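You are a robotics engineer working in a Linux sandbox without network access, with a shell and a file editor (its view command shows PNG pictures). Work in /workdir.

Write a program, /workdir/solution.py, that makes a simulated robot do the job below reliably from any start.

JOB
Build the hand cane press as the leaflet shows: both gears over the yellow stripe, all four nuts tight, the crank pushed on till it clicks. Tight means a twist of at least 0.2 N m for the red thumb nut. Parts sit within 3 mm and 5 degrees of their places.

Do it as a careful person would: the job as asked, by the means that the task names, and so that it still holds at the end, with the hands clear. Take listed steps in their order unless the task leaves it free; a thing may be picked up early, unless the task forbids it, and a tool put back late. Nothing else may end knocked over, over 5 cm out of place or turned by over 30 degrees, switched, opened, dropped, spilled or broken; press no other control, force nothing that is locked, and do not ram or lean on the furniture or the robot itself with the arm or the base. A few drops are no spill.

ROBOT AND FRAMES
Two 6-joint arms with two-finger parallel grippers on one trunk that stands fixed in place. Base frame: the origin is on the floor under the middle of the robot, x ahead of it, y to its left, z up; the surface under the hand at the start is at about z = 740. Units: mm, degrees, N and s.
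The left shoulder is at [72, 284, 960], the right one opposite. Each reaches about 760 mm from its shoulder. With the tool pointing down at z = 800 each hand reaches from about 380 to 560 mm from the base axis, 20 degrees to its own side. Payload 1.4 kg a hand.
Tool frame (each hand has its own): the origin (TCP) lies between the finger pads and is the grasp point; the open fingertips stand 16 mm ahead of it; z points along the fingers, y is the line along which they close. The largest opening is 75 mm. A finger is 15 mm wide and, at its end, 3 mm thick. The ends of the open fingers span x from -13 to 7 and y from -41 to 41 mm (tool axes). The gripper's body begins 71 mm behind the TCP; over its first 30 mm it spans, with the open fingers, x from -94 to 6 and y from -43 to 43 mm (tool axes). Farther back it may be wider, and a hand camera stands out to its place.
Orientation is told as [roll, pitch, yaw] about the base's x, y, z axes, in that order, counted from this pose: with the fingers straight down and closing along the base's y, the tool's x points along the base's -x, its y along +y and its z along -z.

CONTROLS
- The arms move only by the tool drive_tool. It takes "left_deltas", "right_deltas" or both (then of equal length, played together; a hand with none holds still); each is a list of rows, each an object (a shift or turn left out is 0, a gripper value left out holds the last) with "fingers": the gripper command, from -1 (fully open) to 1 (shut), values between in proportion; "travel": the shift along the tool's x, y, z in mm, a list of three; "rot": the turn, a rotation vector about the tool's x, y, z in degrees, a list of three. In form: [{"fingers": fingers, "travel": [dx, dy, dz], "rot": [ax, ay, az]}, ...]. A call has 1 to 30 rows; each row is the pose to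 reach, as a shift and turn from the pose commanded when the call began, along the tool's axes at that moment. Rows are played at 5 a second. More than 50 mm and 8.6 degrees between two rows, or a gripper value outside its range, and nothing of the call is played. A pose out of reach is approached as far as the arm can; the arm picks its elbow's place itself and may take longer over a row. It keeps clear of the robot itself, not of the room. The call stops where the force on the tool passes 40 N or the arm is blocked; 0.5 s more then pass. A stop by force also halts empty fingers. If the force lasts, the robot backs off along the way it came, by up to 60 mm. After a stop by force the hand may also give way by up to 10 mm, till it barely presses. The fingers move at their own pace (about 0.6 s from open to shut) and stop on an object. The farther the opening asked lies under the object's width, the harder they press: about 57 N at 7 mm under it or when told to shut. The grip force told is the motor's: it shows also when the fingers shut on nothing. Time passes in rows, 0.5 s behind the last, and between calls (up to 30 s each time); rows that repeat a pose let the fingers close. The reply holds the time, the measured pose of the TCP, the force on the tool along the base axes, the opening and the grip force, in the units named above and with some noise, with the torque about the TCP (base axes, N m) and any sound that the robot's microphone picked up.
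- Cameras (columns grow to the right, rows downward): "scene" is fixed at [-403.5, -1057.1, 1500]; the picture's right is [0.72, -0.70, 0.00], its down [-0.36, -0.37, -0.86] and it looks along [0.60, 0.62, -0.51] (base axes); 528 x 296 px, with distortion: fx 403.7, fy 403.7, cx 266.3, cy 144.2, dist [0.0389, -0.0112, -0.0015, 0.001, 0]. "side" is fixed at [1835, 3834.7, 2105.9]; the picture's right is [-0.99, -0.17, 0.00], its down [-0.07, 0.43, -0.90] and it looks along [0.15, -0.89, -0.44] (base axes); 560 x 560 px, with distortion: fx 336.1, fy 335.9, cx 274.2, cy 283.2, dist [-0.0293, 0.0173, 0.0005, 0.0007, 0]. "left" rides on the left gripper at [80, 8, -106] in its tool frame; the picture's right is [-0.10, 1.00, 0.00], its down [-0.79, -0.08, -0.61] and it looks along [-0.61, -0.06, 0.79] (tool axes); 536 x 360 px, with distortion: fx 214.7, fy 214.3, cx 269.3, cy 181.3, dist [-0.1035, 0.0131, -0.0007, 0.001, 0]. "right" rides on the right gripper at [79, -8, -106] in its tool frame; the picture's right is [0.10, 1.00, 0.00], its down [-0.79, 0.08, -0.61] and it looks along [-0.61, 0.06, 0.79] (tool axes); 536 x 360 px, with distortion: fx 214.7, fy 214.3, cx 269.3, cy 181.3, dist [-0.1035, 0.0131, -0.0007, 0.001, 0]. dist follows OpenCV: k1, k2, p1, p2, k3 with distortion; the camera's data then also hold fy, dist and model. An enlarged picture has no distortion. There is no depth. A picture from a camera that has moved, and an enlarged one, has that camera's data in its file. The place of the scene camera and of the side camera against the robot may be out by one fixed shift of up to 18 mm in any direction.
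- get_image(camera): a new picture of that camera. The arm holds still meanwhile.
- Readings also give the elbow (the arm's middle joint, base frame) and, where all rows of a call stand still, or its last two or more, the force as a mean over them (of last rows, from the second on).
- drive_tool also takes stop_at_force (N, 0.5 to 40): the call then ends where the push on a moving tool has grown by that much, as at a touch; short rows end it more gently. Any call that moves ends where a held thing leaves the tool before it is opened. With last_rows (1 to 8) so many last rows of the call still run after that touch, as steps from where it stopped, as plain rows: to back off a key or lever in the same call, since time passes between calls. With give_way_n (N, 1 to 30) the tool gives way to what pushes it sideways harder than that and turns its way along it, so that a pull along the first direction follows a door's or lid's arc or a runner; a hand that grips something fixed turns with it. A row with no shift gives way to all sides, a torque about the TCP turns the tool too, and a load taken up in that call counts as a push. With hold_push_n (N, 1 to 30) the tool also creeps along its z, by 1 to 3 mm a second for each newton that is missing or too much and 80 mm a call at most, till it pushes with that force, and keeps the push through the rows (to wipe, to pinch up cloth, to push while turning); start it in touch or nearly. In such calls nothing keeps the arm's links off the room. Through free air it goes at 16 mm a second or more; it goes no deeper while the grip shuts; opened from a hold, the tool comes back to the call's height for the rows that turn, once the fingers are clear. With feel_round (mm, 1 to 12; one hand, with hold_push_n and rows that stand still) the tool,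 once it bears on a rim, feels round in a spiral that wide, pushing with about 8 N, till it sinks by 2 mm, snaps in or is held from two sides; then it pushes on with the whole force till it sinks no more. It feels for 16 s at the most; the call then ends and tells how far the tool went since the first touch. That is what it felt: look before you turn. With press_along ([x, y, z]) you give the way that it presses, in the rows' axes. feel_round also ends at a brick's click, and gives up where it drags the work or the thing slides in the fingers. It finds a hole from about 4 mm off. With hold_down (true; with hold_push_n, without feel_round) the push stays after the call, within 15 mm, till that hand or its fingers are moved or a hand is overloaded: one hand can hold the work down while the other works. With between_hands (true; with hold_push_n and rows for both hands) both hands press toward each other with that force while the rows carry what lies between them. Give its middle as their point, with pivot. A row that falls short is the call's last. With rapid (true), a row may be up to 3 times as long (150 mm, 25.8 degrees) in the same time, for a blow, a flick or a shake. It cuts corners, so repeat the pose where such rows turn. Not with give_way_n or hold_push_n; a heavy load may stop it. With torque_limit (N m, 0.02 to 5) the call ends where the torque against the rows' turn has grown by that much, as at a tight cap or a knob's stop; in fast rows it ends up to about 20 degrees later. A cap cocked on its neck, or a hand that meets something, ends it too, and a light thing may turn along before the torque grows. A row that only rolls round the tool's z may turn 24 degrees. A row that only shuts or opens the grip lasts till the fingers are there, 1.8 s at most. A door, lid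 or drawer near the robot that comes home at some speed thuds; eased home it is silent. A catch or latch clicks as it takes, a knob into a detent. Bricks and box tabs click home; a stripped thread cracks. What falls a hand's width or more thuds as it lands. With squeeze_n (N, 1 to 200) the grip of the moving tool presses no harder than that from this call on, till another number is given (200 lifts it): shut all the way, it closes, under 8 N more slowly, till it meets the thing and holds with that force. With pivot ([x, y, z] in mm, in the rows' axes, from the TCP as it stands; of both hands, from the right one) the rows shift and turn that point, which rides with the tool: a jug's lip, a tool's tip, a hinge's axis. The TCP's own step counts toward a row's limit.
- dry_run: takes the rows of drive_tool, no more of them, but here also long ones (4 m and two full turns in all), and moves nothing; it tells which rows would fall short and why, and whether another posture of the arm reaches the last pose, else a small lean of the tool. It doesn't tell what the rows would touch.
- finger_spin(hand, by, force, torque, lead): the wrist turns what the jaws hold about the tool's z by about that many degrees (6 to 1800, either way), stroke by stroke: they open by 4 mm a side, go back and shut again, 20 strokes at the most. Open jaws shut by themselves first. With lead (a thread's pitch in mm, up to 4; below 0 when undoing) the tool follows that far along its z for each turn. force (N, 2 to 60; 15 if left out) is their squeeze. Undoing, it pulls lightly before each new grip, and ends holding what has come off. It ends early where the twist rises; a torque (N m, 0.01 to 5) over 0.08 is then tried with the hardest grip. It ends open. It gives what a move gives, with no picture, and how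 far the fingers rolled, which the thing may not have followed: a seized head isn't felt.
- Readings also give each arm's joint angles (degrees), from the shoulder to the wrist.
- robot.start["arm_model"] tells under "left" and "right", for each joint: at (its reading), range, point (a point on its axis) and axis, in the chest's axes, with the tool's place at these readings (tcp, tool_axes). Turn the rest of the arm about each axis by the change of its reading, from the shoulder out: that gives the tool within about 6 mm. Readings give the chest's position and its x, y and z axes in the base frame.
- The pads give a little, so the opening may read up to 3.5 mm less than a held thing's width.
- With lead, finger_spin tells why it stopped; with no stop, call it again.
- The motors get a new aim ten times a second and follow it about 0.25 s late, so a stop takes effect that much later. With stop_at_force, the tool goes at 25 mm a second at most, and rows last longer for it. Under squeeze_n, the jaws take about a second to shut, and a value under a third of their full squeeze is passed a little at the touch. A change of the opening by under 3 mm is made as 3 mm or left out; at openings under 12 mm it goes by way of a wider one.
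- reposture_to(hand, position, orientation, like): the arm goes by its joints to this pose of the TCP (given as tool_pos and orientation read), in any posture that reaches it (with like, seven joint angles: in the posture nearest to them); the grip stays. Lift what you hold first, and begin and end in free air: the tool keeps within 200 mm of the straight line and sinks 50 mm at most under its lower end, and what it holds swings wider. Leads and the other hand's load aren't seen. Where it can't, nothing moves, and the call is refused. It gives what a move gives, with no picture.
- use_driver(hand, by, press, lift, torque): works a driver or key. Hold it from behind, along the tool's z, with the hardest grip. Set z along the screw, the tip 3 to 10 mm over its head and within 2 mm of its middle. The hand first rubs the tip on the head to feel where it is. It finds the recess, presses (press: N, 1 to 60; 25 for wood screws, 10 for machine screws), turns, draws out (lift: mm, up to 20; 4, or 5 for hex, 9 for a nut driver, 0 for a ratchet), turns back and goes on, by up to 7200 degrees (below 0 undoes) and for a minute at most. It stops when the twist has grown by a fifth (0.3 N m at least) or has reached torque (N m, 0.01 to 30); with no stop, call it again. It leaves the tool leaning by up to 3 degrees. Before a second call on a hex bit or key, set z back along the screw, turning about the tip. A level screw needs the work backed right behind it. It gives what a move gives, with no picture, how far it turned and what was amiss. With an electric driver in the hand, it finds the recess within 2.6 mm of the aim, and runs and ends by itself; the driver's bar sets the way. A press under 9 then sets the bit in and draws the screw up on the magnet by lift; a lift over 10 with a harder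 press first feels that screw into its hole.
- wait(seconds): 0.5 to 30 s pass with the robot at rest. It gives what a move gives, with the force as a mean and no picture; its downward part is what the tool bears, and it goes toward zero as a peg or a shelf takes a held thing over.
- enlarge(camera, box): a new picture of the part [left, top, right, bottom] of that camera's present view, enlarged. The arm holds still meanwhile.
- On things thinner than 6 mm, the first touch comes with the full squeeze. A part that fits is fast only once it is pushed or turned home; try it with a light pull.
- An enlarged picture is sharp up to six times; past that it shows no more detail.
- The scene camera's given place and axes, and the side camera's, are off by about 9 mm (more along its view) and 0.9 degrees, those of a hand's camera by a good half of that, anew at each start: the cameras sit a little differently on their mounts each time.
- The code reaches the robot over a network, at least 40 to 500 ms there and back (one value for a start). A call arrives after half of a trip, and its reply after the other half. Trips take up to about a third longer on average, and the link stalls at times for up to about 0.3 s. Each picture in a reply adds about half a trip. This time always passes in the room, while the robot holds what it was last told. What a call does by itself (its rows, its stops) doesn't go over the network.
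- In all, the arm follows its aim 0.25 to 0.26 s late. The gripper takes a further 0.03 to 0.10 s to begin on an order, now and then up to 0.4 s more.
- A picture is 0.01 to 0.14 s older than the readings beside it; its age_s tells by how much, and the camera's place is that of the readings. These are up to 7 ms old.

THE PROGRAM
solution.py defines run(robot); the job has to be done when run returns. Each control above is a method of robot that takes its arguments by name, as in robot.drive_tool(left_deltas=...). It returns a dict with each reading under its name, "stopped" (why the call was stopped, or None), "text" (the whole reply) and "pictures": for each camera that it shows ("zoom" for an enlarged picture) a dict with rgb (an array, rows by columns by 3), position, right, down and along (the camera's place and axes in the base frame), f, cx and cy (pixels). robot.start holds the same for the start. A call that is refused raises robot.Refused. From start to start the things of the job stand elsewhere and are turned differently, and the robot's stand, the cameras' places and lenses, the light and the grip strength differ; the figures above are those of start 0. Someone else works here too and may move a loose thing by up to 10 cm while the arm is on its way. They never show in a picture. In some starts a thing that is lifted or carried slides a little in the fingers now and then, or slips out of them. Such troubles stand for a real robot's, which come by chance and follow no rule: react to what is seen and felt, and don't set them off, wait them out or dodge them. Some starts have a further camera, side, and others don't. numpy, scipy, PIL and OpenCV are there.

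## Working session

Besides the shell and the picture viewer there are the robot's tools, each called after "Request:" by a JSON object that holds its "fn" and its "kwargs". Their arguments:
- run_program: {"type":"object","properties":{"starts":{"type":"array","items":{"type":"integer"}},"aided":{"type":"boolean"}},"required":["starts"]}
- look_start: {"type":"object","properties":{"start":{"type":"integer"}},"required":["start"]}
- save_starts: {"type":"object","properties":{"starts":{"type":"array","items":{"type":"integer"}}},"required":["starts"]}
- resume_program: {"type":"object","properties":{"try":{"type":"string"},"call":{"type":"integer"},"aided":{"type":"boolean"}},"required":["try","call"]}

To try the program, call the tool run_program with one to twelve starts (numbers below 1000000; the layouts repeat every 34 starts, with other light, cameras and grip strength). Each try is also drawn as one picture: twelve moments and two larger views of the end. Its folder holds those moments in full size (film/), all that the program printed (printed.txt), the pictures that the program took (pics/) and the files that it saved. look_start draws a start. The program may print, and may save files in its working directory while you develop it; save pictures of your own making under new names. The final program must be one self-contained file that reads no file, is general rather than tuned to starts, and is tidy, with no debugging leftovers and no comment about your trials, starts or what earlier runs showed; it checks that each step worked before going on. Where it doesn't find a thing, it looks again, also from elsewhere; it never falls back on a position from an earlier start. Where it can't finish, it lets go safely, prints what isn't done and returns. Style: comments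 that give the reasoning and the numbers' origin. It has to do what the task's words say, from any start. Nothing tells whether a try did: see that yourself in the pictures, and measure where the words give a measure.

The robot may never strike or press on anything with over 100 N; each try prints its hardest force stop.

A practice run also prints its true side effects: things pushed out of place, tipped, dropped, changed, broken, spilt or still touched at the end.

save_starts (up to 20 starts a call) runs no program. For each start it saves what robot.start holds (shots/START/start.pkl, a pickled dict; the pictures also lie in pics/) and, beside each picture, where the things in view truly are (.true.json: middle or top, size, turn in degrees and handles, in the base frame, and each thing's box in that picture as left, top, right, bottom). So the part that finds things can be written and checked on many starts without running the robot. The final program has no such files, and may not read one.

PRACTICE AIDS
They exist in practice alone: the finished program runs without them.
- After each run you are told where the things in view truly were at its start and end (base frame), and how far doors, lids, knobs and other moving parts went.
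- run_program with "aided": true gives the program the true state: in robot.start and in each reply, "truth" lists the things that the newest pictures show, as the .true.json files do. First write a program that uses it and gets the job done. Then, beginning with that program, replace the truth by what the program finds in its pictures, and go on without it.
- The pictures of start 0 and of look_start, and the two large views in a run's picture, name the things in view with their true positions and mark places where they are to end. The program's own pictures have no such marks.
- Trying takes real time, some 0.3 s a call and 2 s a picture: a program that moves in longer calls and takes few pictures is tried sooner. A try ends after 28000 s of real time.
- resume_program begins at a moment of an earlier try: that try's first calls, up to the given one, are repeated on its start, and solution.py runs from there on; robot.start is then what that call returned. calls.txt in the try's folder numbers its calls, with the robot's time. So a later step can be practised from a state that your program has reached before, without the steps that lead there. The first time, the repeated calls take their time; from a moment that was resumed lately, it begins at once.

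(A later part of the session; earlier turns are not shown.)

Request:
{"fn": "resume_program", "kwargs": {"try": "015_start2", "call": 112}}

```text
start 2: the program ran to its end; ended at 590 s after 347 calls; force stops 0; side effects: none; picture: runs/016_start2/film.png
truly, at the start (base frame, mm): short-shafted roller middle [599.0, 357.0, 780.0], turned -115.0 degrees; hand press frame middle [613.0, 90.0, 831.0], turned -90.0 degrees; long-shafted roller middle [690.0, 363.0, 780.0], turned -117.0 degrees; juice pan middle [428.0, 442.0, 761.0], turned 150.0 degrees; pulp strainer middle [536.0, 264.0, 758.0], turned -78.0 degrees; feed plate middle [447.0, 317.0, 760.0], turned -78.0 degrees; brass bearing block middle [509.0, -67.0, 762.0], turned -2.0 degrees; white spacer block middle [581.0, -80.0, 775.0], turned -90.0 degrees; black top block middle [412.0, -72.0, 761.0], turned 46.0 degrees; clamp bridge middle [664.0, -80.0, 755.0], turned -90.0 degrees; brass bearing block middle [506.0, -155.0, 762.0], turned -90.0 degrees; white spacer block middle [555.0, -246.0, 775.0], turned 122.0 degrees; black top block middle [431.0, -155.0, 761.0], turned -90.0 degrees; clamp bridge middle [664.0, -155.0, 755.0], turned -90.0 degrees; red thumb nut middle [431.0, -217.0, 756.0], turned -90.0 degrees; red thumb nut middle [438.0, -298.0, 751.0], turned 145.0 degrees
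truly, at the end (base frame, mm): short-shafted roller middle [439.0, 98.0, 813.0], turned 0.0 degrees; hand press frame middle [439.0, 90.0, 831.0], turned -90.0 degrees; long-shafted roller middle [691.0, 364.0, 780.0], turned -165.0 degrees; juice pan middle [440.0, 91.0, 768.0], turned 89.0 degrees; pulp strainer middle [438.0, 90.0, 769.0], turned -91.0 degrees; feed plate middle [448.0, 318.0, 760.0], turned -78.0 degrees; brass bearing block middle [439.0, 26.0, 799.0], turned -90.0 degrees; white spacer block middle [581.0, -80.0, 775.0], turned -90.0 degrees; black top block middle [412.0, -72.0, 761.0], turned 46.0 degrees; clamp bridge middle [664.0, -80.0, 755.0], turned -90.0 degrees; brass bearing block middle [440.0, 154.0, 799.0], turned -91.0 degrees; white spacer block middle [555.0, -246.0, 775.0], turned 122.0 degrees; black top block middle [431.0, -155.0, 761.0], turned -90.0 degrees; clamp bridge middle [664.0, -155.0, 755.0], turned -90.0 degrees; red thumb nut middle [431.0, -217.0, 756.0], turned -90.0 degrees; red thumb nut middle [438.0, -299.0, 751.0], turned 144.0 degrees
```

```bash
cd /workdir; grep -v "likeness\|-> True\|-> None" runs/016_start2/log.txt | cut -c1-190 | sed 's/lead \[[^]]*\]//' | head -190
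```

```text
 112 fit_part pan>[ 0.   0.  27.7]
 112   fetch pan>[ 0.   0.  27.7]
 112     take pan@[425.  437.3 762.6] 1 .
 113       right arch [-20.  -8.  92.  78.   0.   0.] miss [-1.7  1.8 -0.4 -0.1  0.  -0.4] dq [0.34, -0.48, 0.49, 0.01, 0.31, 0.65]
 114       left arch [23.6 37.6 89.7 56.7  5.4 53.1] miss [ 3.9  1.5 -2.6  0.  -0.9  0.1] dq [0.12, 0.34, -0.11, -1.03, 0.32, 0.06]
 114       inspect left pan@[425.  437.3 762.6]
 115         fit ['feed plate'] 0.27 71 [-2.6  1.5  0.5  0.2 -6.2 -0.4]
 116         fit ['pan'] 0.76 400 [ 0.3 -2.3  2.1 -1.2 -2.2 -1. ]
 116         recognise pan 0.74
 117       left glide [390.4 468.3 825.1] miss [-2.  -0.3 -6.3 -0.5  0.4 -0. ] F [ 5.5  2.1 -1.8]  open 74.80
 118       left glide [387.  462.6 765.5] miss [-1.8 -0.3 -2.6 -0.1  0.4  0.1] F [-1.6 -0.6  2.8]  open 74.80
 120       left nestle [387.  462.6 765.5] miss [ 1.1  0.4 -0.2  0.3 -0.1  0.1] F [ 0.8  0.8 -2. ]  open 74.80
 121       left grip 0 -> 57.50 58.0 moved [ 0.3 -0.  -0.   0.1  0.   0. ]
 122       left glide [388.4 463.  825.2] miss [-1.3 -0.3 -3.3 -0.3  0.5  0.1] F [-0.8 -0.2 -4.1]  open 57.50
 122       check_hold left
 123         fit ['pan'] 0.78 281 [ 1.6 -1.4  2.1 -0.9 -0.9 -1.2]
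 123     take -> (476,1)
 123   fetch -> (left,0.00)
 123   insert left pan>[ 0.   0.  27.7] 0.00
 124     left arch [-36.4  21.8  91.6  67.   -1.2  51.1] miss [ 1.2 -2.2 -2.8 -0.   0.8 -0.3] dq [0.05, 1.15, -0.97, 0.46, 0.52, 0.33]
 125     left glide [438.8 131.7 919.5] miss [-2.1  2.1 -2.9  0.2  0.6 -0.1] F [-7.8  4.3 -3.5]  open 57.30
 125     line_up left pan>[ 0.   0.  27.7] [  0.   0. 146.] T[440.1  86.7 740. ]
 125       sight left T[440.1  86.7 740. ]
 126         fit ['frame'] 0.71 661 [-0.9  0.6  1.6 -0.4  0.2  0.3]
 126       sight -> T[439.2  87.3 741.6]
 126       check_hold left T[439.2  87.3 741.6]
 127         fit ['pan'] 0.78 277 [ 0.4 -0.2 -1.3  1.3 -1.2  1.4]
 128       left glide [438.9 134.1 921. ] miss [-0.4  0.5 -0.4  0.1  0.3 -0.1] F [-7.6  3.1 -3.3]  open 57.30
 132       left nestle [438.9 134.1 921. ] miss [-0.1  1.  -1.6  0.2  0.1 -0.2] F [-0.3  0.  -2.4]  open 57.30
 132       sight left T[439.2  87.3 741.6]
 133         fit ['frame'] 0.71 766 [ 0.5 -0.2  0.7  0.  -0.1  0.1]
 133       sight -> T[439.8  87.1 742.3]
 133       check_hold left T[439.8  87.1 742.3]
 134         fit ['pan'] 0.79 272 [ 0.1  0.1  0.3 -0.2 -0.4  0.2]
 138       left nestle [439.3 133.8 921.6] miss [-0.1  1.2 -2.7  0.4  0.6 -0. ] F [ 5.5 -3.2  1.3]  open 57.30
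 138     line_up -> T[439.8  87.1 742.3]
 139     left glide [439.1 132.9 787.6] miss [-4.6  0.1  0.3  0.1  1.  -0. ] F [ 2.2 -2.3  2.7]  open 57.50
 139     line_up left pan>[ 0.   0.  27.7] [ 0.  0. 12.] T[439.8  87.1 742.3]
 139       sight left T[439.8  87.1 742.3]
 140         fit ['frame'] 0.82 535 [-0.2  0.7 -0.5  0.   0.1 -0.2]
 140       sight -> T[439.6  87.9 741.8]
 140       check_hold left T[439.6  87.9 741.8]
 141         fit ['pan'] 0.72 73 [ 0.1  1.8 -2.4  2.6 -0.1  1.4]
 142       left glide [440.1 132.1 787.5] miss [-3.2  0.7 -2.   0.3  0.8  0.5] F [ 6.4 -5.6 -1.7]  open 57.50
 146       left nestle [440.1 132.1 787.5] miss [-1.8  0.9 -1.4  0.3  0.4  0.4] F [-2.4 -1.6 -6.4]  open 57.50
 146       sight left T[439.6  87.9 741.8]
 147         fit ['frame'] 0.82 483 [ 0.8 -0.8  1.2 -0.3 -0.1 -0.1]
 147       sight -> T[440.4  87.1 743. ]
 147       check_hold left T[440.4  87.1 743. ]
 148         fit ['pan'] 0.75 82 [-0.1  1.   0.2  0.8  0.1  0.8]
 149       left glide [441.6 130.5 787.7] miss [-3.9  2.6 -2.   1.3  0.7  1.4] F [ 2.7 -4.9 -2.3]  open 57.50
 153       left nestle [441.6 130.5 787.7] miss [-2.8  2.3 -1.5  1.1  0.2  1.2] F [-0.2 -7.8 -6.6]  open 57.50
 153       sight left T[440.4  87.1 743. ]
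 154         fit ['frame'] 0.82 483 [ 0.2 -0.5  0.2 -0.3  0.  -0.1]
 154       sight -> T[440.6  86.6 743.3]
 154       check_hold left T[440.6  86.6 743.3]
 155         fit ['pan'] 0.75 82 [-0.   0.3  0.1  0.1 -0.1  0. ]
 156       left glide [442.1 130.  787.5] miss [-3.9  3.  -1.6  1.7  0.3  1.5] F [ 2.4 -4.7 -3.2]  open 57.50
 160       left nestle [442.1 130.  787.5] miss [-3.1  2.9 -1.5  1.4  0.3  1.4] F [-3.5 -8.3 -5.8]  open 57.50
 160       sight left T[440.6  86.6 743.3]
 161         fit ['frame'] 0.82 483 [ 0.   0.  -0.1 -0.1  0.  -0. ]
 161       sight -> T[440.6  86.6 743.1]
 161       check_hold left T[440.6  86.6 743.1]
 162         fit ['pan'] 0.71 82 [-0.   0.1 -0.3  0.4 -0.   0. ]
 163       left glide [442.1 129.9 787.3] miss [-4.2  2.8 -1.5  2.2  0.2  1.6] F [ 6.7 -6.4 -0.8]  open 57.50
 167       left nestle [442.1 129.9 787.3] miss [-4.4  3.7 -0.8  1.5  0.6  0.2] F [  6.4 -16.   -6.1]  open 57.50
 167     line_up -> T[440.6  86.6 743.1]
 168     left glide [442.1 129.7 775.3] miss [-5.7  3.4  9.5  2.   0.7  0.3] F [-0.6 -0.8  7.7]  open 57.50
 168     sight left T[440.6  86.6 743.1]
 169       fit ['frame'] 0.81 484 [-3.3  1.  -1.8  0.3  0.2 -1.1]
 169     sight -> T[437.3  87.6 741.3]
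 169     check_hold left T[440.6  86.6 743.1]
 170       fit ['pan'] 0.73 72 [ 0.1 -0.7 -0.3 -0.6  0.3 -0.3]
 170     let_go left 3
 171       left grip 65.50 -> 65.50 0.1 moved [ 4.3 -6.5 -8.4 -1.9 -0.6 -0.7]
 172     left glide [442.6 129.7 795.3] miss [ 0.3  1.  -0.2  0.3  0.2 -0. ] F [ 2.  -2.8 -2.8]  open 65.50
 173     left glide [357.  131.7 926.1] miss [-3.1  3.9 -1.7  0.3  1.   0.3] F [ 0.3  0.8 -2.8]  open 65.50
 173     sight left T[440.6  86.6 743.1]
 174       fit ['frame'] 0.72 1006 [-5.2 -0.4 -1.5  0.6  0.2 -1.4]
 174     sight -> T[435.4  86.2 741.6]
 174 CHECKPOINT s00 call 174 t 242.90 cpu 4.15
 174 fit_part strainer>[ 0.   0.  26.4]
 174   fetch strainer>[ 0.   0.  26.4]
 174     take strainer@[535.4 259.6 758.7] 1 .
 175       left arch [ -4.4  52.   61.9  56.3  -2.8 -15.9] miss [-2.7  1.   1.6 -0.2  0.3 -0.4] dq [0.17, -0.55, 0.63, 0.16, 0.35, 0.53]
 175       inspect left strainer@[535.4 259.6 758.7]
 176         fit ['feed plate'] 0.72 378 [-1.2 -2.4  0.4  0.7 -1.1 -0.3]
 177         fit ['strainer'] 0.79 320 [ 2.   0.5 -0.1 -0.7  1.9 -0.4]
 178       left glide [533.7 263.4 831.5] miss [-3.1  3.9  0.5 -0.3  0.6 -0. ] F [-8.5  0.1 -0.4]  open 59.40
 179       left glide [533.8 263.1 771.5] miss [-0.3  2.   0.3 -0.1 -0.   0.2] F [3.  1.7 2.4]  open 59.60
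 181       left nestle [533.8 263.1 771.5] miss [-0.3  1.1  0.5  0.1 -0.   0.1] F [-6.9  0.2  0.8]  open 59.60
 182       left grip 0 -> 38.90 57.8 moved [ 0.9 -0.2  0.2  0.1  0.3  0.1]
 183       left glide [534.4 264.  832.2] miss [-2.1  1.  -6.2  0.1  1.   0.1] F [-3.  -0.4 -4.1]  open 38.90
 183       check_hold left
 184         fit ['strainer'] 0.81 274 [-1.2 -0.5  1.5  0.5 -0.7  0. ]
 184     take -> (9,1)
 184   fetch -> (left,0.00)
 184   insert left strainer>[ 0.   0.  26.4] 0.00
 185     left arch [-28.   41.5  49.6  80.9  -4.  -28.7] miss [-4.3  1.4 -4.8  0.2  0.9 -0.2] dq [-0.0, -0.63, 2.22, -0.74, 0.29, 0.14]
 186     left glide [440.9  87.  928.2] miss [-2.1  0.3 -9.3  0.2  0.9  0.1] F [ 0.1  0.2 -1.6]  open 38.90
 186     line_up left strainer>[ 0.   0.  26.4] [  0.    0.  147.1] T[440.1  86.7 740. ]
 186       sight left T[440.1  86.7 740. ]
 187         fit ['frame'] 0.70 930 [-2.3  1.2  1.2  0.  -0.1 -1.3]
 187       sight -> T[437.9  87.9 741.2]
 187       check_hold left T[437.9  87.9 741.2]
 188         fit ['strainer'] 0.85 274 [-0.1  0.1  0.1 -0.1  0.1 -0. ]
 189       left glide [438.4  88.  929.3] miss [-1.9  1.6 -4.2  0.7  0.7 -0.3] F [-1.9  0.8 -2.1]  open 38.90
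 193       left nestle [438.4  88.  929.3] miss [-2.2  1.1 -2.2  0.4  0.5  0. ] F [ 5.4 -2.4  0.4]  open 38.90
 193       sight left T[437.9  87.9 741.2]
 194         fit ['frame'] 0.72 912 [-0.7 -1.7  0.1 -0.  -0.1 -0.3]
 194       sight -> T[437.2  86.2 741.3]
 194       check_hold left T[437.2  86.2 741.3]
 195         fit ['strainer'] 0.84 275 [-0.   0.   0.  -0.   0.1  0.1]
 196       left glide [437.5  86.4 929.3] miss [-0.4 -0.6 -0.   0.3  0.1 -0.4] F [-1.4  1.9 -4.3]  open 38.90
 200       left nestle [437.5  86.4 929.3] miss [-0.6  1.8 -1.4  0.4  0.4  0.1] F [ 4.7 -3.2  0.3]  open 38.90
 200       sight left T[437.2  86.2 741.3]
 201         fit ['frame'] 0.72 900 [1.  2.2 0.1 0.  0.  0.3]
 201       sight -> T[438.2  88.4 741.4]
 201       check_hold left T[438.2  88.4 741.4]
 202         fit ['strainer'] 0.85 274 [-0.  -0.   0.  -0.   0.  -0.1]
 206       left nestle [438.6  88.5 929.4] miss [-0.9  1.  -0.2  0.   0.4  0.3] F [-0.4 -0.5 -2.2]  open 38.90
 206     line_up -> T[438.2  88.4 741.4]
 207     left glide [438.9  88.5 816.8] miss [-1.6  1.  -3.   0.2  0.4 -0.1] F [ 0.5 -0.4  2.7]  open 38.90
 207     line_up left strainer>[ 0.   0.  26.4] [ 0.   0.  34.5] T[438.2  88.4 741.4]
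 207       sight left T[438.2  88.4 741.4]
 208         fit ['frame'] 0.73 797 [-1.7 -1.2 -0.1 -0.1 -0.  -0.2]
 208       sight -> T[436.4  87.2 741.3]
 208       check_hold left T[436.4  87.2 741.3]
 209         fit ['strainer'] 0.79 275 [-0.   0.  -0.  -0.2 -0.2  0.1]
 210       left glide [437.2  87.3 816.7] miss [-3.2  0.1 -1.7  0.2  0.6  0.2] F [ 0.5  0.7 -2.4]  open 38.90
 214       left nestle [437.2  87.3 816.7] miss [-2.7  0.6 -2.2 -0.1  0.6 -0.2] F [ 1.1 -0.3  1. ]  open 38.90
 214       sight left T[436.4  87.2 741.3]
 215         fit ['frame'] 0.74 765 [-0.  -0.5  0.1 -0.   0.  -0. ]
 215       sight -> T[436.4  86.7 741.4]
 215       check_hold left T[436.4  86.7 741.4]
 216         fit ['strainer'] 0.80 275 [-0.2 -0.   0.1  0.1 -0.3  0.4]
 217       left glide [437.4  86.9 816.7] miss [-2.2  2.4 -2.   0.4  0.5 -0.1] F [-10.4   4.5  -0.3]  open 38.90
 221       left nestle [437.4  86.9 816.7] miss [-0.8 -1.  -1.7 -0.4  0.1 -0. ] F [-0.3  0.4 -2.5]  open 38.90
 221       sight left T[436.4  86.7 741.4]
 222         fit ['frame'] 0.74 786 [ 0.8  0.3  0.4 -0.1 -0.1  0.1]
 222       sight -> T[437.2  87.  741.8]
 222       check_hold left T[437.2  87.  741.8]
 223         fit ['strainer'] 0.80 275 [ 0.1 -0.1 -0.1  0.1 -0.   0. ]
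 224       left glide [438.   87.4 817.3] miss [-0.6  2.8 -1.8  0.4  0.2  0.1] F [-3.9  1.4 -1.7]  open 38.90
 226       left nestle [438.   87.4 817.3] miss [-0.1  0.4 -0.   0.1  0.1  0. ] F [ 5.4 -2.4 -0.7]  open 38.90
 226       sight left T[437.2  87.  741.8]
 227         fit ['frame'] 0.72 774 [-0.7 -0.6  0.   0.1 -0.  -0.2]
 227       sight -> T[436.4  86.4 741.8]
 227       check_hold left T[436.4  86.4 741.8]
 228         fit ['strainer'] 0.80 275 [-0.   0.1  0.1 -0.2  0.3 -0.3]
 232       left nestle [437.2  86.5 817.2] miss [ 1.3 -1.7  1.9 -0.3 -0.2 -0.3] F [-2.1  1.8 -2.2]  open 38.90
 232     line_up -> T[436.4  86.4 741.8]
 233     left glide [437.4  86.5 782.7] miss [-0.6  1.3 15.3 -0.2  0.1 -0.1] F [-5.   2.3 10. ]  open 38.90
 233     sight left T[436.4  86.4 741.8]
 234       fit ['frame'] 0.75 724 [ 0.1  0.8 -1.6 -0.   0.1  0. ]
 234     sight -> T[436.5  87.2 740.2]
 234     check_hold left T[436.4  86.4 741.8]
 235       fit ['strainer'] 0.79 194 [-2.1 -0.5  1.8 -0.1  2.3 -0.6]
 235     let_go left 3
 236       left grip 46.90 -> 46.80 0.0 moved [  1.6  -1.2 -10.9  -0.   -0.1   0. ]
 237     left glide [437.4  86.5 802.7] miss [-1.1  2.2 -3.   0.2  0.5  0.2] F [-0.4 -0.7 -3.1]  open 46.80
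 238     left glide [438.2  87.2 968.6] miss [-1.3  1.5 -4.4  0.3  0.9 -0. ] F [-4.5  3.4 -3.1]  open 46.80
 238     sight left T[436.4  86.4 741.8]
 239       fit ['frame'] 0.72 1035 [ 1.2  0.4 -0.8  0.1  0.1 -0.1]
 239     sight -> T[437.6  86.9 741. ]
 239 CHECKPOINT s10 call 239 t 314.30 cpu 5.73
 239 fit_part brass block>[64.   0.  57.5]
 239   fetch brass block>[64.   0.  57.5]
 239     take brass block@[507.9 -70.5 762. ] -1 .
 240       left arch [20. -8. 92. 78.  0.  0.] miss [-2.7  0.8  1.  -0.1  0.3 -0.2] dq [0.38, -0.12, -0.17, 0.58, 0.13, 0.53]
 241       right arch [ 21.6  49.5  68.1  49.6 -27.6 -62.6] miss [ 1.   0.   2.9  0.1 -0.6  0.1] dq [-0.02, -0.51, 0.3, -0.3, 0.04, -0.16]
 241       inspect right brass block@[507.9 -70.5 762. ]
 242         fit ['brass block'] 0.65 101 [ 0.   0.6 -2.4  0.2  0.  -0.3]
 242         fit ['white block'] 0.69 333 [ 2.1  1.8 -2.4  0.7  0.9 -0.1]
 242         fit ['black block'] 0.52 293 [-0.6  2.1 -2.1  1.2  1.5  0.4]
 243         fit ['brass block'] 0.74 306 [-0.2  1.9 -1.5  0.2  0.2  0.5]
 243         recognise brass block 0.71
 244       right glide [505.5 -75.3 831.6] miss [-3.  -3.4 -2.6 -0.3  0.7 -0.3] F [0.3 0.9 0.8]  open 44.90
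 245       right glide [504.6 -75.3 771.6] miss [-2.  -0.3  0.1 -0.2  0.3  0.1] F [ 0.8 -1.5  3.9]  open 44.90
 247       right nestle [504.6 -75.3 771.6] miss [-2.1 -0.1 -1.3 -0.3  0.6  0.1] F [ 4.2  0.7 -1.7]  open 44.90
 248       right grip 0 -> 25.00 58.0 moved [-0.6 -0.6 -1.  -0.  -0.  -0.1]
 249       right glide [501.9 -76.  829.3] miss [-4.4 -3.3 -9.7 -0.9  1.6 -0.1] F [-0.5 -0.3 -4. ]  open 25.00
 249       check_hold right
 250         fit ['brass block'] 0.52 189 [-0.  -0.5 -0.5 -3.5 -0.9  0.3]
 250     take -> (91,1)
 250   fetch -> (right,34.59)
 250   insert right brass block>[64.   0.  57.5] 34.59
 251     right arch [44.9 34.  65.9 54.3 21.7 39.2] miss [ -5.3  -0.9 -11.8  -1.    1.6   0.2] dq [0.21, 0.7, 0.98, 0.25, -0.42, 0.19]
 252     right glide [434.   22.4 921.8] miss [-3.4 -1.2 -7.1 -0.5  1.1  0.1] F [ 0.8  0.5 -1.8]  open 25.00
 252     line_up right brass block>[64.   0.  57.5] [  0.    0.  115.3] T[440.1  86.7 740. ]
```

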